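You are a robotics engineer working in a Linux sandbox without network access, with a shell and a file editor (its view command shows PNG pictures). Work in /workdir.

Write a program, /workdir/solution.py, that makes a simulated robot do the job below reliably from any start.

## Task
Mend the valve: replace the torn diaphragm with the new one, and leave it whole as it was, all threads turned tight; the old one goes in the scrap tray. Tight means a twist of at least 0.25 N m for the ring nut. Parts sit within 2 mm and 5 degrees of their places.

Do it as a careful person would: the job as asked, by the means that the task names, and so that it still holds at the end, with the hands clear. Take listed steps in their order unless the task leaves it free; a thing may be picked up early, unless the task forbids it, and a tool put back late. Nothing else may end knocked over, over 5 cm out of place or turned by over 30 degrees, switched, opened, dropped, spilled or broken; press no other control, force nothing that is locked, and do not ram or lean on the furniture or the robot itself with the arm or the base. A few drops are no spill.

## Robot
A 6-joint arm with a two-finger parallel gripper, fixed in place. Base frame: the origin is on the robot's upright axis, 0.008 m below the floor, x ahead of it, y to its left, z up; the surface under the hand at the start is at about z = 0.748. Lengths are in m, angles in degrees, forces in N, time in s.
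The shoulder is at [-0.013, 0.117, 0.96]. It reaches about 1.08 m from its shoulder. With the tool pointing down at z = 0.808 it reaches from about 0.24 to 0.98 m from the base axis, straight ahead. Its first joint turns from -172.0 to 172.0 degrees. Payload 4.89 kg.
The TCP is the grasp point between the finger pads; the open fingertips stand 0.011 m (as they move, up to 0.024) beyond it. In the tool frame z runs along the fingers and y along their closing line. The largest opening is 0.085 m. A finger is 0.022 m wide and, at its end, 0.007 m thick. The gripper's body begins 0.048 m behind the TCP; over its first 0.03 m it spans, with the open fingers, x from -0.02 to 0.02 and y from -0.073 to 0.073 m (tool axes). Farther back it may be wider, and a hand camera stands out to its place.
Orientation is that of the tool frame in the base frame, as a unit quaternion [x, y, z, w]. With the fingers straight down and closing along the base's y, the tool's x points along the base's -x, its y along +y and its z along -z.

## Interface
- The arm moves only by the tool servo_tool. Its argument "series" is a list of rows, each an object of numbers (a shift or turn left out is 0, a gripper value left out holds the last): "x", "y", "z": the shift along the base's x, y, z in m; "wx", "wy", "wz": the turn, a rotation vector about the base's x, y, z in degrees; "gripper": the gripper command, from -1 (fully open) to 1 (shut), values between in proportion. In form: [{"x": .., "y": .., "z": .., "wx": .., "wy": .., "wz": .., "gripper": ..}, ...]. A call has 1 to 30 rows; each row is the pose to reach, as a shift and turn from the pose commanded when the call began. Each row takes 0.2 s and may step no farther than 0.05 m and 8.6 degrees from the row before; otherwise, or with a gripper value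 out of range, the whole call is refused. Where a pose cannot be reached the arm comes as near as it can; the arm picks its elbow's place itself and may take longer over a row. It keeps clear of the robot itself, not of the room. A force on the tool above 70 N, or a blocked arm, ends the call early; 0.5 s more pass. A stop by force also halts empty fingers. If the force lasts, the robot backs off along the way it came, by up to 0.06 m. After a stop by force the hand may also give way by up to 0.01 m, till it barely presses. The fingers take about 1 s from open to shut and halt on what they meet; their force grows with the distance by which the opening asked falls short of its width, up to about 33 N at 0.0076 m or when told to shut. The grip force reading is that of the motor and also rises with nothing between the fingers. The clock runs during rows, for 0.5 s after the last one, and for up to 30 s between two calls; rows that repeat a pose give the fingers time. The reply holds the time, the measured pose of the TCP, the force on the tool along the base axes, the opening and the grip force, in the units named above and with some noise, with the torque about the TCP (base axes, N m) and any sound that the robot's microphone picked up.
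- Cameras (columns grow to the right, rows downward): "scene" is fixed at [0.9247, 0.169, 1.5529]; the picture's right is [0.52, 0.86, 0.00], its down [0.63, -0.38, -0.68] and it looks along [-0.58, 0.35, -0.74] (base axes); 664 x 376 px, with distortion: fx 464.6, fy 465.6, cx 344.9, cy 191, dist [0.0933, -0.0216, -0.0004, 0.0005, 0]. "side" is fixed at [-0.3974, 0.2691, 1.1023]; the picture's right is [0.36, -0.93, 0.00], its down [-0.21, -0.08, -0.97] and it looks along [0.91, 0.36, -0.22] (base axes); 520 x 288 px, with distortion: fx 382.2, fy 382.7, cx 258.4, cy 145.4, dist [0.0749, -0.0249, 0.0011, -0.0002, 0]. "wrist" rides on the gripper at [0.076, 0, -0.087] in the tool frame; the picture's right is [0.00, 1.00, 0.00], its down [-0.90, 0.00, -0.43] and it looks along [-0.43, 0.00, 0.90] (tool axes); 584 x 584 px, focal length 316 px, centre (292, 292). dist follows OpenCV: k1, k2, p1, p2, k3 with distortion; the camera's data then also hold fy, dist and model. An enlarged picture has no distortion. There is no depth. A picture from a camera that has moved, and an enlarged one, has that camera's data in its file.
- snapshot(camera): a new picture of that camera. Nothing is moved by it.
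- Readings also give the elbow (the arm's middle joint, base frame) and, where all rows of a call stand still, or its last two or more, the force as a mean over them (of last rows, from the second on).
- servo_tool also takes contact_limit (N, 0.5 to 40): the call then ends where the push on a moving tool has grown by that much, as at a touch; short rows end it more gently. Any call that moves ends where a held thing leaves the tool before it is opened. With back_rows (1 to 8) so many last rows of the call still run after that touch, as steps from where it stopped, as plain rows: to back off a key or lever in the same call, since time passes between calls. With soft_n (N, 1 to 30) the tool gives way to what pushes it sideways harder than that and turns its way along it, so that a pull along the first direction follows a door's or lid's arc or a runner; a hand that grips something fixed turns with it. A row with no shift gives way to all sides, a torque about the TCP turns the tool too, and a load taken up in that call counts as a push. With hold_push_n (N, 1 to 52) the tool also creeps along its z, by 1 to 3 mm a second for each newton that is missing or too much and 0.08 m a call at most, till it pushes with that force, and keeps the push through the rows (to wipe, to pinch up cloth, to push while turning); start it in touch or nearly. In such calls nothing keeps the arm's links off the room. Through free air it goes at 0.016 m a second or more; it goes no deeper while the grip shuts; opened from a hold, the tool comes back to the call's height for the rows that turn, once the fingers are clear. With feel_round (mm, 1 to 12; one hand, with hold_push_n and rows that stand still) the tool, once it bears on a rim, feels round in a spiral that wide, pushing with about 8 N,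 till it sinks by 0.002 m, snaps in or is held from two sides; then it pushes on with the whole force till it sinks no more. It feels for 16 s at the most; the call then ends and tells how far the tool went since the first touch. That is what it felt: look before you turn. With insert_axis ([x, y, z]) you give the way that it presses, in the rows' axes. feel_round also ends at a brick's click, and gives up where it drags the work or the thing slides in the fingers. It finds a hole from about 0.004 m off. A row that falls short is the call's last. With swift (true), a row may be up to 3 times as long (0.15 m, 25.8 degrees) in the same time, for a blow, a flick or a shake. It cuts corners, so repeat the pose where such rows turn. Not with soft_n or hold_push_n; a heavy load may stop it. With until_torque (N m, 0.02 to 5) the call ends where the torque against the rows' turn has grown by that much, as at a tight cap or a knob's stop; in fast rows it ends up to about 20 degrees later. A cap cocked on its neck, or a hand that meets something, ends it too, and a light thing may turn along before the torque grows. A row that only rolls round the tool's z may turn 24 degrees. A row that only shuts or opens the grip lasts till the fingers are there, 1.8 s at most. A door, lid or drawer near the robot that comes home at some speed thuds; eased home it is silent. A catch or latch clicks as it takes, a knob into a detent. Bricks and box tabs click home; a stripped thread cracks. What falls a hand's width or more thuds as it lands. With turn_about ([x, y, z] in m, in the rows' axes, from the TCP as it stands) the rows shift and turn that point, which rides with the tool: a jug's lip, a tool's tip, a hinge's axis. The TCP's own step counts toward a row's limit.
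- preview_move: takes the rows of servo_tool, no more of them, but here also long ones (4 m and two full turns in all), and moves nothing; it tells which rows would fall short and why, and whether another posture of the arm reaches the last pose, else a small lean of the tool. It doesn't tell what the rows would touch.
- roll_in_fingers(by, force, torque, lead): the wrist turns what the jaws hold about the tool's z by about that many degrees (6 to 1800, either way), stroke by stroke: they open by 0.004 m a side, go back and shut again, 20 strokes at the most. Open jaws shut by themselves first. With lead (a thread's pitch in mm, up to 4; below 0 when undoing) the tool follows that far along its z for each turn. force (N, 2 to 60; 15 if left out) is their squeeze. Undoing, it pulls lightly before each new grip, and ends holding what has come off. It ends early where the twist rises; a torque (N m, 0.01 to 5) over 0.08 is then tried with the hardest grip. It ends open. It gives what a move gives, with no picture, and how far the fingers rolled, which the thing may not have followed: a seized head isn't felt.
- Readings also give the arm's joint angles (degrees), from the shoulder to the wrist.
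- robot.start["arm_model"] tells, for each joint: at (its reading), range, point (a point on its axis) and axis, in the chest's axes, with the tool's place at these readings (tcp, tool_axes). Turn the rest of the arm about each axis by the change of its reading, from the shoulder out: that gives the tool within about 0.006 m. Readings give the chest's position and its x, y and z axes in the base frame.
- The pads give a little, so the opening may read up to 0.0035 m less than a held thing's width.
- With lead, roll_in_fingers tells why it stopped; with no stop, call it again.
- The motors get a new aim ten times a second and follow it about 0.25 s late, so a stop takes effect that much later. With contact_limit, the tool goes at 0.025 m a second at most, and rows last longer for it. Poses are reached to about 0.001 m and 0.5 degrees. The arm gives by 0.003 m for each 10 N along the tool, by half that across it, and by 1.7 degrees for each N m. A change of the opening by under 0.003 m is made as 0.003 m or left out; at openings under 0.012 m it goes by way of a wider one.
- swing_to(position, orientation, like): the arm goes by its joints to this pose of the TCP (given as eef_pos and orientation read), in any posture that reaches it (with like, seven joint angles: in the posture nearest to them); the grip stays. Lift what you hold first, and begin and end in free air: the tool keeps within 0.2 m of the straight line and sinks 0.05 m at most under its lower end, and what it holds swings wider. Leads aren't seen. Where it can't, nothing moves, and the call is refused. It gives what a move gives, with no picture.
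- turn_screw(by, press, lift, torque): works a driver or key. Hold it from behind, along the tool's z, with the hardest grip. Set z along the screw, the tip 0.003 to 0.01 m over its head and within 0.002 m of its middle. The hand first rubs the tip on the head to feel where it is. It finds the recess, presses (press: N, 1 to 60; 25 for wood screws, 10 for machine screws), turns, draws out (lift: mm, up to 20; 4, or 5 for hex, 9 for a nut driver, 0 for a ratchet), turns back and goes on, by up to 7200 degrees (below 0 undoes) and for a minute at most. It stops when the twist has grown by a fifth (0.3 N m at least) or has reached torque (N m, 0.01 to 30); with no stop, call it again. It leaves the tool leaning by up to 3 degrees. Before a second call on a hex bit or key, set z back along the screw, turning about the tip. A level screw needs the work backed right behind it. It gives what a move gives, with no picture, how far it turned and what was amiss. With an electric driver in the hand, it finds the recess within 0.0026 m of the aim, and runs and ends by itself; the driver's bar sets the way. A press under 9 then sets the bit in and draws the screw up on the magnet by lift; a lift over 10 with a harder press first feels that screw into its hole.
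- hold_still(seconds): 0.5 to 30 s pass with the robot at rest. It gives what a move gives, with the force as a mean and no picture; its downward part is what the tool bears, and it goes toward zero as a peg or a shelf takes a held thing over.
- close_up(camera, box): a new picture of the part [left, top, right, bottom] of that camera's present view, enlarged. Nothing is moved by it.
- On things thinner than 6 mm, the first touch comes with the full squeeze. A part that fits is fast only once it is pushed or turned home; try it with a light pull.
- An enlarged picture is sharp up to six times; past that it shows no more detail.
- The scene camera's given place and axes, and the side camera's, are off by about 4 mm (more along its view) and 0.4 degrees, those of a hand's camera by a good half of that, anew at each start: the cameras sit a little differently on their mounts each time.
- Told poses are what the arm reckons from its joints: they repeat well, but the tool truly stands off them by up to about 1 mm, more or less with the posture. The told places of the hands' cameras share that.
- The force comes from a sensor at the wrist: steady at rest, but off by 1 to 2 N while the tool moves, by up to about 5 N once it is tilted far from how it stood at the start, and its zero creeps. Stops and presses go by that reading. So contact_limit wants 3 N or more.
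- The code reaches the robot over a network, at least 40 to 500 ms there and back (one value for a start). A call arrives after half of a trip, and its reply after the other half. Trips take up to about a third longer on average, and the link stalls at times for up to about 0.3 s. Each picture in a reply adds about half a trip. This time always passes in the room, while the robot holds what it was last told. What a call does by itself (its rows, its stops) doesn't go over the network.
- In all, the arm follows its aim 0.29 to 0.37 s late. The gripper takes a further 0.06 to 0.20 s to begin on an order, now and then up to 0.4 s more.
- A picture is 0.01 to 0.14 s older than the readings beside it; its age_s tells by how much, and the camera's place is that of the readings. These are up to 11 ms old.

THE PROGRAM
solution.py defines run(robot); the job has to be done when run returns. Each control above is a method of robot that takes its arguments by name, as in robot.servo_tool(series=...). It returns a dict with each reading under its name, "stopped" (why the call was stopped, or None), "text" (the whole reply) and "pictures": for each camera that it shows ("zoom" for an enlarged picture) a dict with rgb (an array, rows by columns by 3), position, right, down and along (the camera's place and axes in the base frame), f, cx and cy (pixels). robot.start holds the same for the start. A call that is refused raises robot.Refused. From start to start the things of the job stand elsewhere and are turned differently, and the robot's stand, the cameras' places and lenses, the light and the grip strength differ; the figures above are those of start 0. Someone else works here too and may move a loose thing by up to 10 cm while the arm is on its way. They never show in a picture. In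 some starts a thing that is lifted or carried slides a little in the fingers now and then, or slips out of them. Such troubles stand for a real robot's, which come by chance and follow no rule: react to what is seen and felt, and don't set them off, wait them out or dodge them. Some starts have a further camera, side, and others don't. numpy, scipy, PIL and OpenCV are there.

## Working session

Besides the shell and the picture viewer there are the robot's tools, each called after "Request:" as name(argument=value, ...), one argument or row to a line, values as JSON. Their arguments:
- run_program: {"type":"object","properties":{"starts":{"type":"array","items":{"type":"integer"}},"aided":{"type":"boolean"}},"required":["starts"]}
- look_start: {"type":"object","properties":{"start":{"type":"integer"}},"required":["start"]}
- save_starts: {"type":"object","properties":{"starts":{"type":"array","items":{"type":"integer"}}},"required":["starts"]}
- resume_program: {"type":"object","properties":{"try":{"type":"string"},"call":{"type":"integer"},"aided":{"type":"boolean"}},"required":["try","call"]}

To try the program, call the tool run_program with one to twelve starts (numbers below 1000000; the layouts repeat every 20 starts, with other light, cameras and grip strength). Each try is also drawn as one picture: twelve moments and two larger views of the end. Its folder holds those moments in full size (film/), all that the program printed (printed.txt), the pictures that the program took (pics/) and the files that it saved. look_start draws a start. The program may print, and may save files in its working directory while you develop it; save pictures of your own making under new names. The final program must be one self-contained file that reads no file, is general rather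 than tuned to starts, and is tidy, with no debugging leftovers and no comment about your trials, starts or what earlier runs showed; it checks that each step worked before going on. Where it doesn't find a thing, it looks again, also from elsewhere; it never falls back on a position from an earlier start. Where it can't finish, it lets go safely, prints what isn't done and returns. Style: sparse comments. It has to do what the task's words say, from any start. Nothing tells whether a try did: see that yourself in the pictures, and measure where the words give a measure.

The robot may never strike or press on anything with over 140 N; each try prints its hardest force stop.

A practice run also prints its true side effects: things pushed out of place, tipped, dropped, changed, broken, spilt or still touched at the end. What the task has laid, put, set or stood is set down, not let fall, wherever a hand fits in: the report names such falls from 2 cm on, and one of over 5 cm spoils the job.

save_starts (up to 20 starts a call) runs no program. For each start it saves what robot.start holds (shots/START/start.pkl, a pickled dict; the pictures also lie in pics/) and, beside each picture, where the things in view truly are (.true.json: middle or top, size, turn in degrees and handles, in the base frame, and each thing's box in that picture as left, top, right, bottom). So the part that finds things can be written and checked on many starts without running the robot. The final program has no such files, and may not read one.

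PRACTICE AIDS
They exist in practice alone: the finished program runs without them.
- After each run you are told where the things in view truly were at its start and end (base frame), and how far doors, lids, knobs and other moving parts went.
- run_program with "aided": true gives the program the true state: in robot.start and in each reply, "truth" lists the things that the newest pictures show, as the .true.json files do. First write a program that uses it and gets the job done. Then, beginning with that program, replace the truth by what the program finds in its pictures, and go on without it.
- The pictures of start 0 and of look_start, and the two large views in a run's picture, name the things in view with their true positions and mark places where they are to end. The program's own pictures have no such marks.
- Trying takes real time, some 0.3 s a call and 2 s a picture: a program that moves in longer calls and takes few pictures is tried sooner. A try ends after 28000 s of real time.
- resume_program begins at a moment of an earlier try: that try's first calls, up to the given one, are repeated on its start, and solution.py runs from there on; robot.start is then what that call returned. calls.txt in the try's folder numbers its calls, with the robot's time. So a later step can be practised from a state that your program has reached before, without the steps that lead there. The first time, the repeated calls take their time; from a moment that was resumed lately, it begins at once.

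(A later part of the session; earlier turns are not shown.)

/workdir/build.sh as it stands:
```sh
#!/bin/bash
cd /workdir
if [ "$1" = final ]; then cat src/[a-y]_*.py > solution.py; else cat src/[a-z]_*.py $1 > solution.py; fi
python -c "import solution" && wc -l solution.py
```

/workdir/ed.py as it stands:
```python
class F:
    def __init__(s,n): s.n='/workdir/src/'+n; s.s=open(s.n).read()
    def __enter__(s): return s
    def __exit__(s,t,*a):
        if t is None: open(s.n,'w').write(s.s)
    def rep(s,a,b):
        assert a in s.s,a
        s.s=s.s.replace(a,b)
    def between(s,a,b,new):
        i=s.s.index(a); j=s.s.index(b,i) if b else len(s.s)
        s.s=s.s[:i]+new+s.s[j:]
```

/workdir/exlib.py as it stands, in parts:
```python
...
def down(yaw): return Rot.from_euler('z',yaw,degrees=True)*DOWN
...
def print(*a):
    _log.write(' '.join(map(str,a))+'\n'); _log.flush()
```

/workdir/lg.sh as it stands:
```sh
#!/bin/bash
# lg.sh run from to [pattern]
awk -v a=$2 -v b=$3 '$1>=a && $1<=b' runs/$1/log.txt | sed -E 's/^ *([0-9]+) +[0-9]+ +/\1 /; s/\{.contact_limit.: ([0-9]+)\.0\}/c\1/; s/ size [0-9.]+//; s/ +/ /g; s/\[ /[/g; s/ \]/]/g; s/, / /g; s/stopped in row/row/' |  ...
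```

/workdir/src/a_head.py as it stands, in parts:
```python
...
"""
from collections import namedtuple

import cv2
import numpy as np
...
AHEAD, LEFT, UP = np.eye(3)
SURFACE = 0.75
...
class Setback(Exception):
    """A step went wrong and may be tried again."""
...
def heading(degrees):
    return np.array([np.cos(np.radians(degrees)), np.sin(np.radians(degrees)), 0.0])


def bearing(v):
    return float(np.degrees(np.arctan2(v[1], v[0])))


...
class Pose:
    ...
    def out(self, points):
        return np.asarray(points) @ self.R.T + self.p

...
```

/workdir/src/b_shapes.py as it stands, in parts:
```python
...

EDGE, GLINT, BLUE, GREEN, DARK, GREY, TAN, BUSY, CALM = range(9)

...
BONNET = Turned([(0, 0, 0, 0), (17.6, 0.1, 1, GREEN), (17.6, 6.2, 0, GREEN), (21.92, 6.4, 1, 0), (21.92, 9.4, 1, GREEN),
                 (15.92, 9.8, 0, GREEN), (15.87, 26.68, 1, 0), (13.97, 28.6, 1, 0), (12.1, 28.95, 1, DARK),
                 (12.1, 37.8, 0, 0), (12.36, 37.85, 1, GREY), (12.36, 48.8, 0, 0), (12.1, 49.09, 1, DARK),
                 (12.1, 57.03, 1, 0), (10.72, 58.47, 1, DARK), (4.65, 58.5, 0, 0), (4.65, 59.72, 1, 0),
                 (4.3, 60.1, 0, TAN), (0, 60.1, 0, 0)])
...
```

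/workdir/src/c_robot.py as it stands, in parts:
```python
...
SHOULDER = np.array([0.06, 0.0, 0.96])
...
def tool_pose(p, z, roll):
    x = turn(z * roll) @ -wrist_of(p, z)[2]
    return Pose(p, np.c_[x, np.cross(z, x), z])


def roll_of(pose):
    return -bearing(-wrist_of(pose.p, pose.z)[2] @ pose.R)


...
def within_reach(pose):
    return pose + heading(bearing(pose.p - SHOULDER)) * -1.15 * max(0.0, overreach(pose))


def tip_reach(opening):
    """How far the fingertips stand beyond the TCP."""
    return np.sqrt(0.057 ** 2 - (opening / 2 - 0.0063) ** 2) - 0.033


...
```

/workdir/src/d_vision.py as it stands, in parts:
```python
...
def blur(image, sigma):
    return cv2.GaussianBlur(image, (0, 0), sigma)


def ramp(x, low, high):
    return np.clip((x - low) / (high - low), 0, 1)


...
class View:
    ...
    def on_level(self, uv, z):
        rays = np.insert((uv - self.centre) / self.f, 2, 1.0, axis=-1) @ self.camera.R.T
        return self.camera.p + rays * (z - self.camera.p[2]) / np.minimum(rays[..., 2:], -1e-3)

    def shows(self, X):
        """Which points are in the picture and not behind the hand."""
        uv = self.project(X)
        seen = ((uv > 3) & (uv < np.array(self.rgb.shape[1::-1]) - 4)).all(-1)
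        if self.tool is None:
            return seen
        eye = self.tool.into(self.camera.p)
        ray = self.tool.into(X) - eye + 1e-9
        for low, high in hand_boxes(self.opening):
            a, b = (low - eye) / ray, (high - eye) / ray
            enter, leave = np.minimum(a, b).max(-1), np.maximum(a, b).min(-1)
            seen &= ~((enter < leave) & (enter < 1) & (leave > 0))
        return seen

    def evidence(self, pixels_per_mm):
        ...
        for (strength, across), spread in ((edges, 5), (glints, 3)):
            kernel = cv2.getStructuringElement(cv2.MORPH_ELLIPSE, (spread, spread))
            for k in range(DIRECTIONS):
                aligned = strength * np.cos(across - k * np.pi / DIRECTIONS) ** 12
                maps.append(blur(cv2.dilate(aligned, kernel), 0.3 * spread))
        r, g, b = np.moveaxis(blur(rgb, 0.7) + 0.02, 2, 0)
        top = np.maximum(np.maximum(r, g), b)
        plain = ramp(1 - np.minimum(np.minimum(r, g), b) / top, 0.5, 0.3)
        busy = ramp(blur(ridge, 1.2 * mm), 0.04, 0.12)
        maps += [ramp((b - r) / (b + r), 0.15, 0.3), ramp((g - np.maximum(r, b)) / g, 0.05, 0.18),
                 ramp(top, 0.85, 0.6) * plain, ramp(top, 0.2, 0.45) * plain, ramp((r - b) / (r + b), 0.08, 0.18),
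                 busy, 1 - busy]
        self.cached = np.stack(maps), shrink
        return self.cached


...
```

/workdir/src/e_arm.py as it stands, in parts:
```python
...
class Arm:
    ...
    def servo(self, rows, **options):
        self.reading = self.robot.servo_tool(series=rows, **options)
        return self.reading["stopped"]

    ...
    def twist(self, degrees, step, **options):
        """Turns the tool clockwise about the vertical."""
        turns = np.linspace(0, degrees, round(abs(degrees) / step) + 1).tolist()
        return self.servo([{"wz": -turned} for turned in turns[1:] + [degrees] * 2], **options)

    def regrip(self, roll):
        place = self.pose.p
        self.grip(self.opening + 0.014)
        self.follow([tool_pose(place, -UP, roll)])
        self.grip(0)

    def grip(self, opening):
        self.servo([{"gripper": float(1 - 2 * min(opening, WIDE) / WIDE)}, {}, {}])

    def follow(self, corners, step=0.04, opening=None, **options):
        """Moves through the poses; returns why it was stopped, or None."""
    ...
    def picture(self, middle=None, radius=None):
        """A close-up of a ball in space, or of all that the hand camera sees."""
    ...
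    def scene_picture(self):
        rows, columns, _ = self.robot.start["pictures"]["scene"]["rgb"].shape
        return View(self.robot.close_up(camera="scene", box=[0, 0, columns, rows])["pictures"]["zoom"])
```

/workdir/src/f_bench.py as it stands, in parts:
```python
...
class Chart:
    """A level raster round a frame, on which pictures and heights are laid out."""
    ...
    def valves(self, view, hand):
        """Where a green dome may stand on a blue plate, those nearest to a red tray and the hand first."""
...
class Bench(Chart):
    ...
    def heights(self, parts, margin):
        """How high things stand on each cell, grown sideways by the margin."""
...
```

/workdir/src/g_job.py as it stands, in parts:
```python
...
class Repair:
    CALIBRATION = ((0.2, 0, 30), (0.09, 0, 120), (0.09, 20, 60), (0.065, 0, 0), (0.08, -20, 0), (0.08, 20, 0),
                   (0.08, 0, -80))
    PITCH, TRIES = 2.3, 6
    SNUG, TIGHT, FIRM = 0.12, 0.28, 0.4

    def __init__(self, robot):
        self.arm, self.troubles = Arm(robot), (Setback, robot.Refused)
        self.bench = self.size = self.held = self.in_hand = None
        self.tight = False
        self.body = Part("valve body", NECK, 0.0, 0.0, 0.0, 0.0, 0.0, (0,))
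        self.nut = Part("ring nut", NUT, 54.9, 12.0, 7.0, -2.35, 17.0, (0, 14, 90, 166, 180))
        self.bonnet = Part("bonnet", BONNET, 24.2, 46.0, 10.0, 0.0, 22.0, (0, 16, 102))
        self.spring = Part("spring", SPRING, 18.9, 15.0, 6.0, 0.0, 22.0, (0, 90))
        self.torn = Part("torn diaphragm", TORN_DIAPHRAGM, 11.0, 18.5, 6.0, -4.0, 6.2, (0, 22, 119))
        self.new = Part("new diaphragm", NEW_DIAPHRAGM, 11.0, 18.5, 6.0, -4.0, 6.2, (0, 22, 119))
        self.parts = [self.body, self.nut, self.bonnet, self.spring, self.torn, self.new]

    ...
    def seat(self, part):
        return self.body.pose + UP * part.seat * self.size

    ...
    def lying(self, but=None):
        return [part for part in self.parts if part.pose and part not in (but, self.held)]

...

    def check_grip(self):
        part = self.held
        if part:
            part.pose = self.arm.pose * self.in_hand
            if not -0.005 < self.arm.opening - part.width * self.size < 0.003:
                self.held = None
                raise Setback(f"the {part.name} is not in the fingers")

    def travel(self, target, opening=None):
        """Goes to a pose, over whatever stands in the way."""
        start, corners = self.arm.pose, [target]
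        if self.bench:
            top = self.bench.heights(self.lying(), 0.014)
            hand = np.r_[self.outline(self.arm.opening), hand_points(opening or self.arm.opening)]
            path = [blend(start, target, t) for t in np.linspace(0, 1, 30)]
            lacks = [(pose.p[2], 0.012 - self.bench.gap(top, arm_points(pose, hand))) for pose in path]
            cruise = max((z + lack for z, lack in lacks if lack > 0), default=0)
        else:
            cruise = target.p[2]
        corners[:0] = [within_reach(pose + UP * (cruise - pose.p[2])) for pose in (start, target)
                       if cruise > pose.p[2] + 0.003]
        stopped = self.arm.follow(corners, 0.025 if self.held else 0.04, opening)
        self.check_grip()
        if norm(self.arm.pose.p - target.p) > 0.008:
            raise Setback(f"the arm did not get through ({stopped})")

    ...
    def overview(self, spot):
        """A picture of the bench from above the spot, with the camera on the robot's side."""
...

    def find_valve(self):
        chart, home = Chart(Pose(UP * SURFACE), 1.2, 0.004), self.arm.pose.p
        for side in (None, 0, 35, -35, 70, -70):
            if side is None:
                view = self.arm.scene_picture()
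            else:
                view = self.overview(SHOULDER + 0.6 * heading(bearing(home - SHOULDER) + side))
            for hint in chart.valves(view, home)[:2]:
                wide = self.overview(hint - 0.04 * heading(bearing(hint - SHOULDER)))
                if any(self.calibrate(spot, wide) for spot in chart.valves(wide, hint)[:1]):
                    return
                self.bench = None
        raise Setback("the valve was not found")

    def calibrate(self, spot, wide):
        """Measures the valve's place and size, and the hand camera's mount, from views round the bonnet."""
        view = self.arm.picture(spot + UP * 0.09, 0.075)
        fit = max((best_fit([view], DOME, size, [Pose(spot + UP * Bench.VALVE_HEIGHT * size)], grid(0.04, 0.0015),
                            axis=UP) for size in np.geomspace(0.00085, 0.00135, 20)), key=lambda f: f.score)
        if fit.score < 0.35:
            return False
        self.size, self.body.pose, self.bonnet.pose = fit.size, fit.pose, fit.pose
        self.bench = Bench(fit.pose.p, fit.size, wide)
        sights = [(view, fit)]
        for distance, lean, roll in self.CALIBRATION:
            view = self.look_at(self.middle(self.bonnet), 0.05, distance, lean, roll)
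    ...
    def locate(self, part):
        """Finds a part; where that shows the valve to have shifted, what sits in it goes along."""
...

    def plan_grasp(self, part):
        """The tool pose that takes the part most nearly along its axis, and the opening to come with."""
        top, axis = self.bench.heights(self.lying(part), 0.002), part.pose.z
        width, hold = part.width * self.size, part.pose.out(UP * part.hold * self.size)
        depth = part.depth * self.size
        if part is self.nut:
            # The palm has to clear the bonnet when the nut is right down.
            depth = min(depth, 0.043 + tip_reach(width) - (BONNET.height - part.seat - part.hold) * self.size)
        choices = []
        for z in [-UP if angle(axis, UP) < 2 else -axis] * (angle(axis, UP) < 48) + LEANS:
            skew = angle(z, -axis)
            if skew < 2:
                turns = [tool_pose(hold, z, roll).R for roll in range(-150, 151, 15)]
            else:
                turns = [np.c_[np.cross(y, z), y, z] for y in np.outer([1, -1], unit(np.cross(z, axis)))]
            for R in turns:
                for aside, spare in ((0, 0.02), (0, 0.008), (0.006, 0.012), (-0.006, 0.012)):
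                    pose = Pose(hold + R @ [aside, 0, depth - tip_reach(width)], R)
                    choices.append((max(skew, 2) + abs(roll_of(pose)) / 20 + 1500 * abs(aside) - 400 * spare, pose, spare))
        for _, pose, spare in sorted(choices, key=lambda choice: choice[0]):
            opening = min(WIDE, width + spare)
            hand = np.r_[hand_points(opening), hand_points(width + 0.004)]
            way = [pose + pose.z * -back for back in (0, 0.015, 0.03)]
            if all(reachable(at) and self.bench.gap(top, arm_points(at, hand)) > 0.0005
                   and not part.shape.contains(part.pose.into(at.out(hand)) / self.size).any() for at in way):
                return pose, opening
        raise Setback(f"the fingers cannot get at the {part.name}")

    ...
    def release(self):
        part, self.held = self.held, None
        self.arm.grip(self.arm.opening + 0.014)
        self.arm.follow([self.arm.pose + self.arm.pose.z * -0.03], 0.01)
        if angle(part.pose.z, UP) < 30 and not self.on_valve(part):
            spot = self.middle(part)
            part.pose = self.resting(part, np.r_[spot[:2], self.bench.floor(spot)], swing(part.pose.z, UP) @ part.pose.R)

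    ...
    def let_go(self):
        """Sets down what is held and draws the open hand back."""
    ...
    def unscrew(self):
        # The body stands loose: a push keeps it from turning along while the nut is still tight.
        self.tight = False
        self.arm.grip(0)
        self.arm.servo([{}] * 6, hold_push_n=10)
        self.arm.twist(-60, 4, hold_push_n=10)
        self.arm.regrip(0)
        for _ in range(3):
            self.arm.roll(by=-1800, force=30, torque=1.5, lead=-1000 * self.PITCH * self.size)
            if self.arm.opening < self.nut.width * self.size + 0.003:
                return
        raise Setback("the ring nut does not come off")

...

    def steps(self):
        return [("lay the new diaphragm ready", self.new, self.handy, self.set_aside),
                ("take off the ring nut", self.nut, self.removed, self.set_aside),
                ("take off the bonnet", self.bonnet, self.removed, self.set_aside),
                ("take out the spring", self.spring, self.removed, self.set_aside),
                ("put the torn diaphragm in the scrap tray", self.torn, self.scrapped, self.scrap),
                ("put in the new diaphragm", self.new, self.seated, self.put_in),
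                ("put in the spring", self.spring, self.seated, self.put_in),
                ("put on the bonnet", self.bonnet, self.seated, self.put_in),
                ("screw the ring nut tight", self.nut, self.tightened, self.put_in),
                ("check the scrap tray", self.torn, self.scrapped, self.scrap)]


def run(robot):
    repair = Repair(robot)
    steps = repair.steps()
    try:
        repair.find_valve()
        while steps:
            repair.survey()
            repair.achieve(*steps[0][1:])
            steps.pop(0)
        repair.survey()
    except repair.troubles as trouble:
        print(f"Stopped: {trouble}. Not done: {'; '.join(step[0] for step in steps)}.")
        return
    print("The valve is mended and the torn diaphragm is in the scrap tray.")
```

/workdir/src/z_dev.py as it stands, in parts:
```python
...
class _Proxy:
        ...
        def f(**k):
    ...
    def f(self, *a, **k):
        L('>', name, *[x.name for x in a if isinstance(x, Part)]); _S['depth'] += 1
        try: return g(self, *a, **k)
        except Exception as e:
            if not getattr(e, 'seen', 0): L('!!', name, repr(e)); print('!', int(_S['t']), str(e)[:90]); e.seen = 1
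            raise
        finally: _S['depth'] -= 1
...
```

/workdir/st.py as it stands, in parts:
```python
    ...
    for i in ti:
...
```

```bash
cd /workdir && ./lg.sh 014_start1 625 900 . 170 | head -130
```

```text
625 . 257 servo 9 c6 [0.4339 0.4775 0.7694] j6 0.1 F [0.8 0.3 -0.1] Tz 0.0 w 0.0825 0.0 
627 . 258 servo 3 [0.4339 0.4776 0.7696] j6 -0.3 F [0.9 0.1 -0.1] Tz 0.01 w 0.0625 34.9 
629 . 259 servo 5 c20 [0.4338 0.4776 0.7816] j6 -0.3 F [-0.1 -0.8 -1.6] Tz -0.02 w 0.0625 35.1 
629 > lower_in ring nut bonnet
633 . 260 servo 16 [0.5409 0.5993 0.9288] j6 0.3 F [1.2 0.0 -0.7] Tz 0.02 w 0.0625 35.0 
633 > look_in_hand
633 * 69 hand ring nut 1 score 0.78 at [-0.23 -0.97 84.71] tilt 0.4 err [-0.29 -0.14 0.57] 0 
633 * in hand True [0.22 0.48 27.54] [0.07 0.29] -> [0.39 -0.18 26.79] [0.13 0.14] err [-0.29 -0.14 0.58] 0
636 . 262 servo 3 [0.5424 0.6002 0.9289] j6 0.1 F [0.8 0.0 -0.5] Tz -0.01 w 0.0625 35.1 
640 . 263 servo 15 c4 [0.5406 0.6 0.867] j6 0.2 F [0.7 -0.3 -0.2] Tz 0.0 w 0.0625 34.9 
641 . 264 servo 3 [0.5416 0.5998 0.8671] j6 0.2 F [0.6 0.2 -0.8] Tz 0.01 w 0.0625 34.8 
644 . 265 servo 19 c4 [0.5414 0.5999 0.8498] j6 0.2 F [0.6 -0.4 -0.1] Tz 0.0 w 0.0625 34.5 row 11: TOUCH 
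644 > screw_down
651 . 266 servo 24 {'until_torque': 0.12 'hold_push_n': 4.0} [0.5411 0.5993 0.8486] j6 135.2 F [-0.3 -1.3 3.7] Tz 0.05 w 0.0625 35.2 
653 . 267 servo 3 [0.5411 0.5993 0.8487] j6 135.2 F [0.4 -0.2 -0.3] Tz 0.02 w 0.0765 0.1 
660 . 268 servo 30 [0.541 0.5994 0.847] j6 -98.3 F [0.4 -0.3 -0.7] Tz 0.0 w 0.0765 0.0 
660 !S slide ring nut [-0.97 -0.25 -1.7] tilt 0 tool 0
660 .. 
662 . 269 servo 8 [0.5409 0.5994 0.8471] j6 -144.9 F [0.5 0.8 -1.0] Tz -0.01 w 0.0765 0.0 
664 . 270 servo 3 [0.5408 0.5997 0.8474] j6 -144.8 F [0.9 0.9 1.7] Tz -0.03 w 0.0615 35.1 
672 . 271 servo 24 {'until_torque': 0.12 'hold_push_n': 4.0} [0.5412 0.5998 0.8467] j6 -10.1 F [-0.7 -0.5 3.3] Tz 0.03 w 0.0615 35.1 
678 . 272 servo 24 {'until_torque': 0.12 'hold_push_n': 4.0} [0.5414 0.5994 0.8456] j6 124.9 F [0.3 -0.4 3.9] Tz 0.04 w 0.0615 35.4 
680 . 273 servo 3 [0.5413 0.5994 0.8457] j6 124.9 F [0.7 -0.1 -0.2] Tz 0.01 w 0.0755 0.1 
687 . 274 servo 30 [0.541 0.5998 0.8441] j6 -112.8 F [-0.2 -0.1 -0.6] Tz 0.0 w 0.0755 0.0 
687 .. 
689 . 275 servo 6 [0.541 0.5998 0.8436] j6 -144.8 F [1.0 0.2 -0.8] Tz -0.01 w 0.0755 0.1 
691 . 276 servo 3 [0.541 0.5998 0.8438] j6 -144.8 F [0.8 0.1 -0.9] Tz 0.0 w 0.0615 35.1 
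699 . 277 servo 24 {'until_torque': 0.12 'hold_push_n': 4.0} [0.541 0.5997 0.8428] j6 -9.7 F [1.0 -0.5 3.7] Tz 0.04 w 0.0615 35.2 
704 . 278 servo 24 {'until_torque': 0.12 'hold_push_n': 4.0} [0.541 0.5998 0.842] j6 125.1 F [-0.6 -0.9 3.5] Tz 0.02 w 0.0615 35.2 
706 . 279 servo 3 [0.541 0.5998 0.8395] j6 125.1 F [0.4 -0.2 -0.7] Tz -0.02 w 0.0755 0.0 
706 !S slide ring nut [0.02 -0. -2.5] tilt 0 tool 0
713 . 280 servo 30 [0.5413 0.5997 0.8414] j6 -113.3 F [0.2 0.4 -0.4] Tz -0.01 w 0.0755 0.1 
713 !S slide ring nut [-0.44 -0.22 1.9] tilt 0 tool 0
713 .. 
716 . 281 servo 6 [0.5413 0.5997 0.8414] j6 -145.1 F [0.1 0.0 -0.6] Tz -0.02 w 0.0755 0.1 
718 . 282 servo 3 [0.5413 0.5998 0.8416] j6 -145.1 F [-0.1 0.0 -0.6] Tz -0.02 w 0.0615 35.4 
726 . 283 servo 24 {'until_torque': 0.12 'hold_push_n': 4.0} [0.5411 0.5995 0.8406] j6 -9.9 F [-0.9 -1.7 3.0] Tz 0.05 w 0.0615 35.3 
732 . 284 servo 24 {'until_torque': 0.12 'hold_push_n': 4.0} [0.5413 0.6002 0.8396] j6 125.1 F [0.5 1.8 5.1] Tz 0.03 w 0.0615 35.5 
734 . 285 servo 3 [0.5413 0.6002 0.8397] j6 125.2 F [0.5 -0.3 0.1] Tz 0.0 w 0.0755 0.1 
741 . 286 servo 30 [0.5413 0.5996 0.8377] j6 -113.2 F [0.9 0.6 2.3] Tz -0.05 w 0.0755 0.1 
741 !S slide ring nut [-0.33 0.12 -2.] tilt 0 tool 0
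741 .. 
743 . 287 servo 6 [0.5413 0.5996 0.8377] j6 -145.1 F [0.6 0.4 2.1] Tz -0.04 w 0.0755 0.1 
745 . 288 servo 3 [0.5413 0.5999 0.8379] j6 -145.2 F [1.0 0.4 2.5] Tz 0.02 w 0.0612 34.1 
748 . 289 servo 24 {'until_torque': 0.12 'hold_push_n': 4.0} [0.5413 0.5999 0.8376] j6 -106.7 F [0.5 0.1 0.9] Tz -0.15 w 0.0612 34.8 row 7: the torque grew by the amount 
748 > tighten
750 . 290 servo 3 [0.5412 0.5999 0.8376] j6 -106.0 F [1.3 0.7 0.2] Tz 0.14 w 0.0612 34.7 
751 . 291 servo 3 [0.5412 0.5999 0.8376] j6 -104.4 F [0.5 0.4 -0.5] Tz 0.13 w 0.0612 34.9 
753 . 292 servo 3 [0.5412 0.5999 0.8376] j6 -102.9 F [0.7 1.3 -0.3] Tz 0.1 w 0.0612 34.7 
754 . 293 servo 3 [0.5412 0.5999 0.8376] j6 -101.5 F [1.9 0.7 -0.8] Tz 0.12 w 0.0612 34.9 
756 . 294 servo 3 [0.5413 0.5999 0.8375] j6 -99.8 F [-1.3 -1.4 0.6] Tz 0.19 w 0.0612 34.5 
757 . 295 servo 3 [0.5413 0.5999 0.8375] j6 -98.4 F [-1.0 -1.2 1.4] Tz 0.15 w 0.0612 34.7 
759 . 296 servo 3 [0.5413 0.5999 0.8375] j6 -97.1 F [1.9 0.3 -0.2] Tz 0.03 w 0.0612 34.3 
760 . 297 servo 3 [0.5413 0.5998 0.8375] j6 -95.6 F [1.7 0.9 -0.6] Tz 0.19 w 0.0612 34.2 
762 . 298 servo 3 [0.5413 0.5998 0.8375] j6 -93.8 F [0.9 0.1 -0.7] Tz 0.16 w 0.0612 34.6 
764 . 299 servo 3 [0.5413 0.5998 0.8375] j6 -92.5 F [1.5 1.4 -0.5] Tz 0.19 w 0.0612 35.1 
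765 . 300 servo 3 [0.5413 0.5998 0.8375] j6 -91.1 F [-0.8 -0.7 0.1] Tz 0.2 w 0.0612 34.7 
767 . 301 servo 3 [0.5413 0.5998 0.8375] j6 -89.6 F [0.7 -0.5 0.7] Tz 0.2 w 0.0612 34.2 
768 . 302 servo 3 [0.5413 0.5998 0.8375] j6 -87.9 F [-0.2 -0.6 0.9] Tz 0.26 w 0.0612 35.0 
770 . 303 servo 3 [0.5413 0.5998 0.8375] j6 -86.7 F [0.0 0.1 -0.6] Tz 0.2 w 0.0612 35.0 
772 . 304 servo 3 [0.5413 0.5998 0.8375] j6 -85.0 F [2.1 1.1 -0.1] Tz 0.2 w 0.0612 34.6 
773 . 305 servo 3 [0.5413 0.5999 0.8375] j6 -83.5 F [-0.5 -0.6 1.0] Tz 0.27 w 0.0612 33.8 
775 . 306 servo 3 [0.5413 0.5999 0.8375] j6 -82.1 F [1.6 0.4 0.1] Tz 0.15 w 0.0612 34.9 
776 . 307 servo 3 [0.5413 0.5999 0.8375] j6 -80.7 F [-0.4 -0.5 0.3] Tz 0.21 w 0.0612 35.1 
778 . 308 servo 3 [0.5413 0.5998 0.8375] j6 -79.0 F [1.4 -0.1 -0.6] Tz 0.18 w 0.0612 34.6 
779 . 309 servo 3 [0.5413 0.5998 0.8375] j6 -77.5 F [1.0 0.3 -0.2] Tz 0.16 w 0.0615 35.1 
781 . 310 servo 3 [0.5413 0.5998 0.8375] j6 -76.2 F [0.1 -1.2 -0.6] Tz 0.16 w 0.0615 34.7 
783 . 311 servo 24 {'until_torque': 0.12 'hold_push_n': 4.0} [0.5412 0.5998 0.8373] j6 -47.3 F [0.0 0.7 0.2] Tz -0.5 w 0.0615 34.7 row 6: the torque grew by the amount as
783 > tighten
785 . 312 servo 3 [0.5412 0.5998 0.8373] j6 -47.6 F [1.0 1.5 -0.5] Tz 0.27 w 0.0615 34.7 
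786 . 313 servo 3 [0.5412 0.5998 0.8373] j6 -46.0 F [1.7 -0.6 -0.3] Tz 0.08 w 0.0615 34.8 
788 . 314 servo 3 [0.5412 0.5998 0.8373] j6 -44.5 F [0.8 -1.1 0.0] Tz 0.26 w 0.0612 34.7 
790 . 315 servo 3 [0.5412 0.5998 0.8373] j6 -42.9 F [-0.2 0.3 0.0] Tz 0.37 w 0.0612 34.1 
791 . 316 servo 3 [0.5412 0.5998 0.8373] j6 -41.5 F [2.5 0.2 -0.9] Tz 0.15 w 0.0612 34.4 
793 . 317 servo 3 [0.5412 0.5998 0.8373] j6 -40.0 F [-0.6 0.5 0.3] Tz 0.43 w 0.0612 34.2 
793 > release
794 . 318 servo 3 [0.5412 0.5998 0.8377] j6 -39.4 F [0.2 0.4 0.5] Tz 0.0 w 0.0755 0.1 
797 . 319 servo 6 [0.5412 0.5997 0.8673] j6 -39.3 F [0.3 0.0 -0.9] Tz -0.02 w 0.0755 0.0 
797 > locate ring nut
797 > examine ring nut
801 . 320 servo 15 [0.5412 0.5996 0.9071] j6 59.8 F [0.2 0.1 -1.1] Tz -0.02 w 0.0853 0.1 
801 * 70 fit ring nut 1 score 0.81 at [0.16 0.22 -2.38] tilt 0.1 err [0.18 0.01 -0.52] 0 
805 . 322 servo 10 [0.5414 0.5999 0.9007] j6 0.4 F [-0.5 -0.1 -0.6] Tz -0.01 w 0.0853 0.0 
805 * 71 fit ring nut 2 score 0.79 at [0.22 0.22 -2.31] tilt 0.2 err [0.24 0.04 -0.46] 0 
805 > survey
808 . 324 servo 9 [0.5418 0.5498 1.0499] j6 -53.9 F [0.3 0.8 -1.0] Tz -0.02 w 0.0853 0.1 
808 > achieve torn diaphragm
808 > locate torn diaphragm
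808 > examine torn diaphragm
813 . 326 servo 15 [0.3253 0.6164 0.8511] j6 59.6 F [1.1 0.3 0.2] Tz -0.01 w 0.0853 0.0 
813 * 72 fit torn diaphragm 1 score 0.78 at [-216.42 16.92 -61.7] tilt 0.0 err [-0.18 -0.05 0.36] 0 
816 . 328 servo 10 [0.3247 0.6175 0.8458] j6 0.2 F [0.2 0.2 -0.8] Tz -0.01 w 0.0853 0.0 
816 * 73 fit torn diaphragm 2 score 0.76 at [-216.27 16.91 -61.91] tilt 0.1 err [-0. -0.03 0.15] 0 
816 > survey
821 . 331 servo 10 [0.5429 0.5503 1.0504] j6 -53.6 F [0.1 0.9 -0.8] Tz -0.02 w 0.0853 0.1 
821 end cpu 43
```

```bash
cd /workdir && n=$(grep -n "screw_down" runs/014_start2/log.txt | head -1 | awk '{print $2}'); ./lg.sh 014_start2 $((n-5)) 2000 . 170 | head -80
```

```text
577 . 262 servo 3 [0.4787 0.7022 0.8497] j6 -0.1 F [-0.1 0.4 0.4] Tz 0.01 w 0.0585 41.9 
579 . 263 servo 3 [0.4784 0.7014 0.8497] j6 -0.1 F [-0.4 0.4 0.5] Tz 0.01 w 0.0585 42.2 
582 . 264 servo 19 c4 [0.4785 0.7012 0.8322] j6 -0.1 F [-1.1 0.1 0.9] Tz 0.01 w 0.0585 42.4 row 11: TOUCH 
582 > screw_down
589 . 265 servo 24 {'until_torque': 0.12 'hold_push_n': 4.0} [0.4779 0.7008 0.8311] j6 135.1 F [-3.1 -2.4 4.0] Tz 0.03 w 0.0585 41.9 
591 . 266 servo 3 [0.4779 0.7008 0.8311] j6 135.1 F [-0.4 0.3 0.6] Tz 0.02 w 0.0725 0.0 
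598 . 267 servo 30 [0.4783 0.7013 0.8309] j6 -98.7 F [-0.5 0.3 0.7] Tz 0.01 w 0.0725 0.1 
598 .. 
600 . 268 servo 8 [0.4782 0.7013 0.831] j6 -145.5 F [-0.4 0.0 0.2] Tz 0.01 w 0.0725 0.1 
602 . 269 servo 3 [0.4783 0.701 0.8313] j6 -145.4 F [-0.3 0.2 0.3] Tz 0.0 w 0.0593 41.5 
609 . 270 servo 24 {'until_torque': 0.12 'hold_push_n': 4.0} [0.4781 0.7006 0.8302] j6 -10.0 F [-2.7 -3.6 3.9] Tz 0.05 w 0.0593 41.7 
614 . 271 servo 24 {'until_torque': 0.12 'hold_push_n': 4.0} [0.4783 0.7015 0.8294] j6 124.6 F [-1.7 -0.4 2.5] Tz 0.05 w 0.0593 42.1 
616 . 272 servo 3 [0.4785 0.701 0.8276] j6 124.6 F [-0.6 0.2 0.6] Tz 0.01 w 0.0733 0.1 
623 . 273 servo 30 [0.4782 0.701 0.8294] j6 -113.7 F [-0.6 0.0 0.2] Tz 0.02 w 0.0733 0.1 
623 !S slide ring nut [-0.21 0.63 1.8] tilt 0 tool 0
623 .. 
625 . 274 servo 6 [0.4782 0.701 0.8295] j6 -145.0 F [-0.9 0.2 0.3] Tz 0.01 w 0.0733 0.2 
627 . 275 servo 3 [0.4783 0.701 0.8298] j6 -145.0 F [-0.6 0.3 0.3] Tz 0.02 w 0.0593 41.8 
632 . 276 servo 24 {'until_torque': 0.12 'hold_push_n': 4.0} [0.4786 0.7012 0.8288] j6 -9.8 F [-0.9 -0.3 5.0] Tz 0.04 w 0.0593 41.7 
638 . 277 servo 24 {'until_torque': 0.12 'hold_push_n': 4.0} [0.4786 0.701 0.828] j6 124.9 F [-1.2 0.1 3.9] Tz 0.04 w 0.0593 42.2 
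640 . 278 servo 3 [0.4785 0.7011 0.8261] j6 124.9 F [-0.5 0.6 0.9] Tz 0.02 w 0.0733 0.1 
640 !S slide ring nut [-0.13 0.07 -1.9] tilt 0 tool 0
647 . 279 servo 30 [0.4784 0.7015 0.8277] j6 -113.3 F [-0.7 0.2 0.8] Tz 0.03 w 0.0733 0.1 
647 !S slide ring nut [-0.38 1.1 1.6] tilt 0 tool 0
647 .. 
649 . 280 servo 6 [0.4787 0.7013 0.8282] j6 -144.9 F [-0.8 0.0 0.3] Tz 0.02 w 0.0733 0.0 
651 . 281 servo 3 [0.4787 0.7011 0.8284] j6 -144.8 F [-1.1 0.3 0.6] Tz 0.01 w 0.0593 41.5 
657 . 282 servo 24 {'until_torque': 0.12 'hold_push_n': 4.0} [0.4783 0.701 0.8275] j6 -9.8 F [-0.5 0.7 3.5] Tz 0.06 w 0.0593 41.4 
660 . 283 servo 24 {'until_torque': 0.12 'hold_push_n': 4.0} [0.4782 0.7012 0.827] j6 68.6 F [-0.3 0.8 1.2] Tz -0.19 w 0.0593 41.4 row 15: the torque grew by the amount a
660 > tighten
662 . 284 servo 3 [0.4782 0.7012 0.827] j6 69.2 F [-0.1 0.5 0.9] Tz 0.22 w 0.0593 41.5 
663 . 285 servo 3 [0.4783 0.7012 0.827] j6 71.1 F [-0.2 0.0 0.6] Tz 0.04 w 0.0593 41.3 
665 . 286 servo 3 [0.4783 0.7013 0.827] j6 72.7 F [-0.2 0.6 1.0] Tz 0.06 w 0.0593 41.1 
666 . 287 servo 3 [0.4783 0.7013 0.827] j6 74.2 F [-0.6 0.2 0.6] Tz 0.04 w 0.0593 41.3 
668 . 288 servo 3 [0.4783 0.7013 0.827] j6 75.2 F [-0.5 0.2 0.5] Tz 0.31 w 0.0593 41.5 
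669 . 289 servo 3 [0.4784 0.7013 0.8268] j6 76.8 F [-0.8 0.1 0.2] Tz 0.31 w 0.0593 41.9 
670 . 290 servo 3 [0.4784 0.7013 0.8268] j6 78.0 F [-0.3 0.2 0.4] Tz 0.32 w 0.0593 41.5 
672 . 291 servo 3 [0.4784 0.7013 0.8268] j6 79.4 F [-0.8 -0.2 0.3] Tz 0.33 w 0.0593 41.7 
673 . 292 servo 3 [0.4784 0.7013 0.8268] j6 81.1 F [-0.2 -0.2 0.5] Tz 0.37 w 0.0593 41.6 
675 . 293 servo 3 [0.4784 0.7013 0.8268] j6 82.6 F [-0.4 0.2 0.4] Tz 0.34 w 0.0593 42.0 
676 . 294 servo 3 [0.4784 0.7013 0.8268] j6 84.1 F [-0.3 -0.1 0.8] Tz 0.36 w 0.0593 41.0 
678 . 295 servo 3 [0.4784 0.7013 0.8268] j6 85.5 F [-0.2 0.3 0.6] Tz 0.33 w 0.0593 42.2 
679 . 296 servo 3 [0.4783 0.7013 0.8268] j6 86.3 F [-0.6 -0.2 0.9] Tz 0.71 w 0.0593 41.4 
679 > release
681 . 297 servo 3 [0.4783 0.7013 0.8268] j6 87.8 F [-0.9 0.0 0.7] Tz 0.01 w 0.0733 0.1 
683 . 298 servo 6 [0.4783 0.7013 0.8567] j6 87.8 F [-0.5 -0.1 0.1] Tz -0.01 w 0.0733 0.1 
683 > locate ring nut
683 > examine ring nut
685 . 299 servo 6 [0.4781 0.7013 0.8938] j6 60.1 F [0.0 -0.1 0.1] Tz -0.01 w 0.085 0.1 
685 * 66 fit ring nut 1 score 0.84 at [0.29 -0.15 -2.85] tilt 0.1 err [0.41 0.38 0.17] 0 
689 . 301 servo 10 [0.4787 0.7016 0.886] j6 -0.3 F [-0.8 0.1 0.4] Tz 0.01 w 0.085 0.2 
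689 * 67 fit ring nut 2 score 0.78 at [0.03 0.01 -2.13] tilt 0.1 err [0.14 0.54 0.89] 0 
689 > survey
692 . 303 servo 8 [0.482 0.6516 1.0505] j6 -47.7 F [-0.4 0.3 0.2] Tz 0.02 w 0.085 0.1 
692 > achieve torn diaphragm
692 > locate torn diaphragm
692 > examine torn diaphragm
696 . 305 servo 14 [0.2698 0.7029 0.8401] j6 59.9 F [-0.4 -0.1 0.6] Tz 0.01 w 0.085 0.1 
696 * 68 fit torn diaphragm 1 score 0.72 at [-208.21 1.79 -58.35] tilt 0.0 err [-0.07 0.34 0.66] 0 
700 . 307 servo 10 [0.2699 0.7038 0.8352] j6 0.3 F [-0.3 -0.1 0.6] Tz 0.01 w 0.085 0.0 
700 * 69 fit torn diaphragm 2 score 0.71 at [-208.16 1.82 -58.29] tilt 0.1 err [-0.02 0.38 0.72] 0 
700 > survey
704 . 310 servo 10 [0.4826 0.6516 1.0499] j6 -47.9 F [-0.5 -0.1 1.0] Tz 0.01 w 0.085 0.1 
704 end cpu 42
```

```bash
cd /workdir && python st.py 014 | grep -v "ring nut \[" | cut -c1-220; python st.py 010 | grep -v "ring nut \[" | cut -c1-220; ls runs/014_start1; cat runs/014_start1/*.txt | grep -iE "moved|went|thread|tight" | head
```

```text
014_start1 | 14 13 10 12 19 15 3 19 16 19 20 20 26 20 20 27 15 21 18 16 16 // 27 8 26 37 15 43 | 43
014_start2 | 22 4 6 4 31 31 32 33 37 34 36 33 71 | 42
       498 780 !S slide bonnet [0.26 0.25 6.5 ] tilt 1 tool 0
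014_start4 | 14 15 19 18 22 23 24 30 30 31 31 29 29 40 | 45
       429 682 !! pick Setback('the new diaphragm is not in the fingers')
014_start5 | 23 25 23 27 30 31 33 34 33 34 36 54 | 44
       57 80 !! pick Setback('the new diaphragm is not in the fingers')
014_start7 | 17 19 22 25 28 4 30 30 34 36 35 37 38 35 60 | 41
014_start8 | 29 28 32 32 30 34 34 32 32 43 | 45
       376 612 !S slide new diaphragm [-6.51 -2.89 79.53] tilt 0 tool 0
       376 612 !! lower_in Setback('the new diaphragm is not in the fingers')
010_start0 |  | 36
010_start3 |  | 36
       275 477 !! pick Setback('the bonnet is not in the fingers')
       672 1064 !! achieve Setback('the spring is not as it should be')
010_start6 |  | 32
010_start13 |  | 34
       60 91 !S slide new diaphragm [11.26 0.69 13.68] tilt 1 tool 41
       60 91 !! set_down Setback('the new diaphragm is not in the fingers')
       476 772 !S slide bonnet [0.41 0.15 5.7 ] tilt 0 tool 0
calls.txt
film
film.png
log.txt
pics
printed.txt
solution.py
views.pkl
  215  415     . 63 roll_ 0 {'by': -1800.0, 'force': 30.0, 'torque': 1.5, 'lead': -2.61} [0.5407, 0.5999, 0.8527] j6 -149.6 F [0.1, -0.1, -0.8] Tz -0.02 w 0.0625 35.1 it has come off its thread and is still held 
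  215  415     .. fingers rolled: -180.0 | strokes: 2 | stopped: it has come off its thread and is still held
  748 1296    > tighten
  783 1540    > tighten
```

```bash
cd /workdir && cat > tmp/e20.py <<'EOF'
import sys; sys.path.insert(0,'/workdir')
from ed import F
with F('b_shapes.py') as f:
    f.rep("TAN, BUSY, CALM = range(9)","TAN, BUSY = range(8)")
with F('d_vision.py') as f:
    f.rep("""        busy = ramp(blur(ridge, 1.2 * mm), 0.04, 0.12)
""","")
    f.rep("busy, 1 - busy]","ramp(blur(ridge, 1.2 * mm), 0.04, 0.12)]")
with F('e_arm.py') as f:
    f.between("    def regrip(self, roll):","    def grip(self, opening):",'''    def regrip(self, height, roll):
        pose = tool_pose(np.r_[self.pose.p[:2], height], -UP, roll)
        self.grip(self.opening + 0.014)
        self.follow([pose + UP * 0.004])
        self.follow([pose])
        self.grip(0)

    def draw_back(self):
        self.grip(self.opening + 0.014)
        self.follow([self.pose + self.pose.z * -0.035], 0.01)

''')
with F('g_job.py') as f:
    f.rep("""    PITCH, TRIES = 2.3, 6
    SNUG, TIGHT, FIRM = 0.12, 0.28, 0.4
""","""    PITCH, SNUG, TRIES = 2.3, 0.12, 7
    # The nut counts as tight once one of these twists has been read so many times.
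    TIGHT = ((0.5, 1), (0.4, 2), (0.28, 14))
""")
    f.between("    def plan_grasp(self, part):","        choices = []\n        for z in [-UP if",'''    def sink(self, part):
        """How far the TCP goes past the part's hold; the palm has to clear the bonnet when the nut is right down."""
        sink = part.depth * self.size - tip_reach(part.width * self.size)
        return min(sink, 0.043 - (BONNET.height - part.seat - part.hold) * self.size) if part is self.nut else sink

    def plan_grasp(self, part):
        """The tool pose that takes the part most nearly along its axis, and the opening to come with."""
        top, axis = self.bench.heights(self.lying(part), 0.002), part.pose.z
        width, hold = part.width * self.size, part.pose.out(UP * part.hold * self.size)
''')
    f.rep("[aside, 0, depth - tip_reach(width)]","[aside, 0, self.sink(part)]")
    f.between("    def check_grip(self):","    def travel(",'''    def grips(self, part):
        return -0.005 < self.arm.opening - part.width * self.size < 0.003

    def check_grip(self):
        part = self.held
        if part:
            part.pose = self.arm.pose * self.in_hand
            if not self.grips(part):
                self.held = None
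                raise Setback(f"the {part.name} is not in the fingers")

''')
    f.rep("""        self.arm.grip(self.arm.opening + 0.014)
        self.arm.follow([self.arm.pose + self.arm.pose.z * -0.03], 0.01)
""","""        self.arm.draw_back()
""")
    f.rep("""        self.arm.grip(self.arm.opening + 0.014)
        self.arm.follow([within_reach(self.arm.pose + self.arm.pose.z * -0.04)], 0.01)
""","""        self.arm.draw_back()
""")
    f.rep("""        self.tight = False
        self.arm.grip(0)
        self.arm.servo([{}] * 6, hold_push_n=10)
        self.arm.twist(-60, 4, hold_push_n=10)
        self.arm.regrip(0)
""","""        self.tight, height = False, self.arm.pose.p[2]
        self.arm.grip(0)
        if not self.grips(self.nut):
            raise Setback("the ring nut is not in the fingers")
        self.arm.servo([{}] * 6, hold_push_n=10)
        self.arm.twist(-60, 4, hold_push_n=10)
        self.arm.regrip(height, 0)
""")
    f.rep("if self.arm.opening < self.nut.width * self.size + 0.003:","if self.grips(self.nut):")
    f.between("""        if part is self.nut:
            self.tight = self.screw_down()""","    def steps(self):",'''        self.held, part.pose = None, Pose(self.seat(part).p, part.pose.R)
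        if part is self.nut:
            self.screw_down()
        self.arm.draw_back()

    def wind_back(self, degrees):
        """Takes a new grip on the nut, unless the wrist can still turn on that far."""
        if roll_of(self.arm.pose) + degrees > 150:
            self.arm.regrip(self.nut.pose.p[2] + self.nut.hold * self.size - self.sink(self.nut) + 0.002, -145)
            if not self.grips(self.nut):
                raise Setback("the ring nut is not in the fingers")

    def screw_down(self):
        for _ in range(16):
            self.wind_back(135)
            if self.arm.twist(135, 6, until_torque=self.SNUG, hold_push_n=4) and self.tighten():
                self.tight = True
                return
        raise Setback("the ring nut does not get tight")

    def tighten(self):
        """Turns on in small steps, lest the body turn along; tells whether the twist got high enough."""
        self.wind_back(45)
        twists = np.zeros(30)
        for step in range(30):
            self.arm.twist(1.5, 1.5)
            twists[step] = self.arm.reading["ft_torque"][2]
            if any((twists > twist).sum() >= count for twist, count in self.TIGHT):
                return True
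        return False

    def achieve(self, part, goal, action):
        """Looks at the part and acts on it, over again until the goal is seen to hold."""
        trouble, prepare = Setback(f"the {part.name} is not as it should be"), self.survey
        for tries_left in range(self.TRIES, -1, -1):
            try:
                if prepare:
                    prepare()
                prepare = None
                self.locate(part)
                if goal(part):
                    return
                if tries_left:
                    action(part)
            except self.troubles as error:
                trouble, prepare = error, self.let_go
        raise trouble

''')
    f.between("def run(robot):",None,'''def run(robot):
    repair = Repair(robot)
    steps = repair.steps()
    try:
        repair.find_valve()
        while steps:
            repair.achieve(*steps[0][1:])
            steps.pop(0)
        print("The valve is mended and the torn diaphragm is in the scrap tray.")
    except repair.troubles as trouble:
        print(f"Stopped: {trouble}. Not done: {'; '.join(step[0] for step in steps)}.")
        with suppress(*repair.troubles):
            repair.let_go()
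    with suppress(*repair.troubles):
        repair.travel(within_reach(tool_pose(np.r_[repair.arm.pose.p[:2], SURFACE + 0.3], -UP, 0)))
''')
    f.between("    def find_valve(self):","    def calibrate(",'''    def find_valve(self):
        chart, home = Chart(Pose(UP * SURFACE), 1.2, 0.004), self.arm.pose.p
        for side in (None, 0, 35, -35, None, 70, -70):
            with suppress(*self.troubles):
                if side is None:
                    view = self.arm.scene_picture()
                else:
                    view = self.overview(SHOULDER + 0.6 * heading(bearing(home - SHOULDER) + side))
                for hint in chart.valves(view, home)[:2]:
                    wide = self.overview(hint - 0.04 * heading(bearing(hint - SHOULDER)))
                    if any(self.calibrate(spot, wide) for spot in chart.valves(wide, hint)[:1]):
                        return
        raise Setback("the valve was not found")

''')
    f.rep("""        view = self.arm.picture(spot + UP * 0.09, 0.075)
""","""        self.bench, self.arm.mount = None, Pose([0, 0, 0])
        view = self.arm.picture(spot + UP * 0.09, 0.075)
""")
with F('a_head.py') as f:
    f.rep("from collections import namedtuple\n","from collections import namedtuple\nfrom contextlib import suppress\n")
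EOF
python tmp/e20.py && ./build.sh && grep -n "on_level" src/*.py
```

```text
1359 solution.py
src/d_vision.py:36:    def on_level(self, uv, z):
```

```bash
cd /workdir && cat > tmp/e21.py <<'EOF'
import sys; sys.path.insert(0,'/workdir')
from ed import F
with F('d_vision.py') as f:
    f.between("    def on_level(","    def shows(","")
with F('g_job.py') as f:
    f.rep("""        self.bench, self.arm.mount = None, Pose([0, 0, 0])
""","")
    f.rep("""                        return
        raise Setback("the valve was not found")""","""                        return
                    self.bench, self.arm.mount = None, Pose([0, 0, 0])
        raise Setback("the valve was not found")""")
EOF
python tmp/e21.py && ./build.sh
```

```text
1355 solution.py
```

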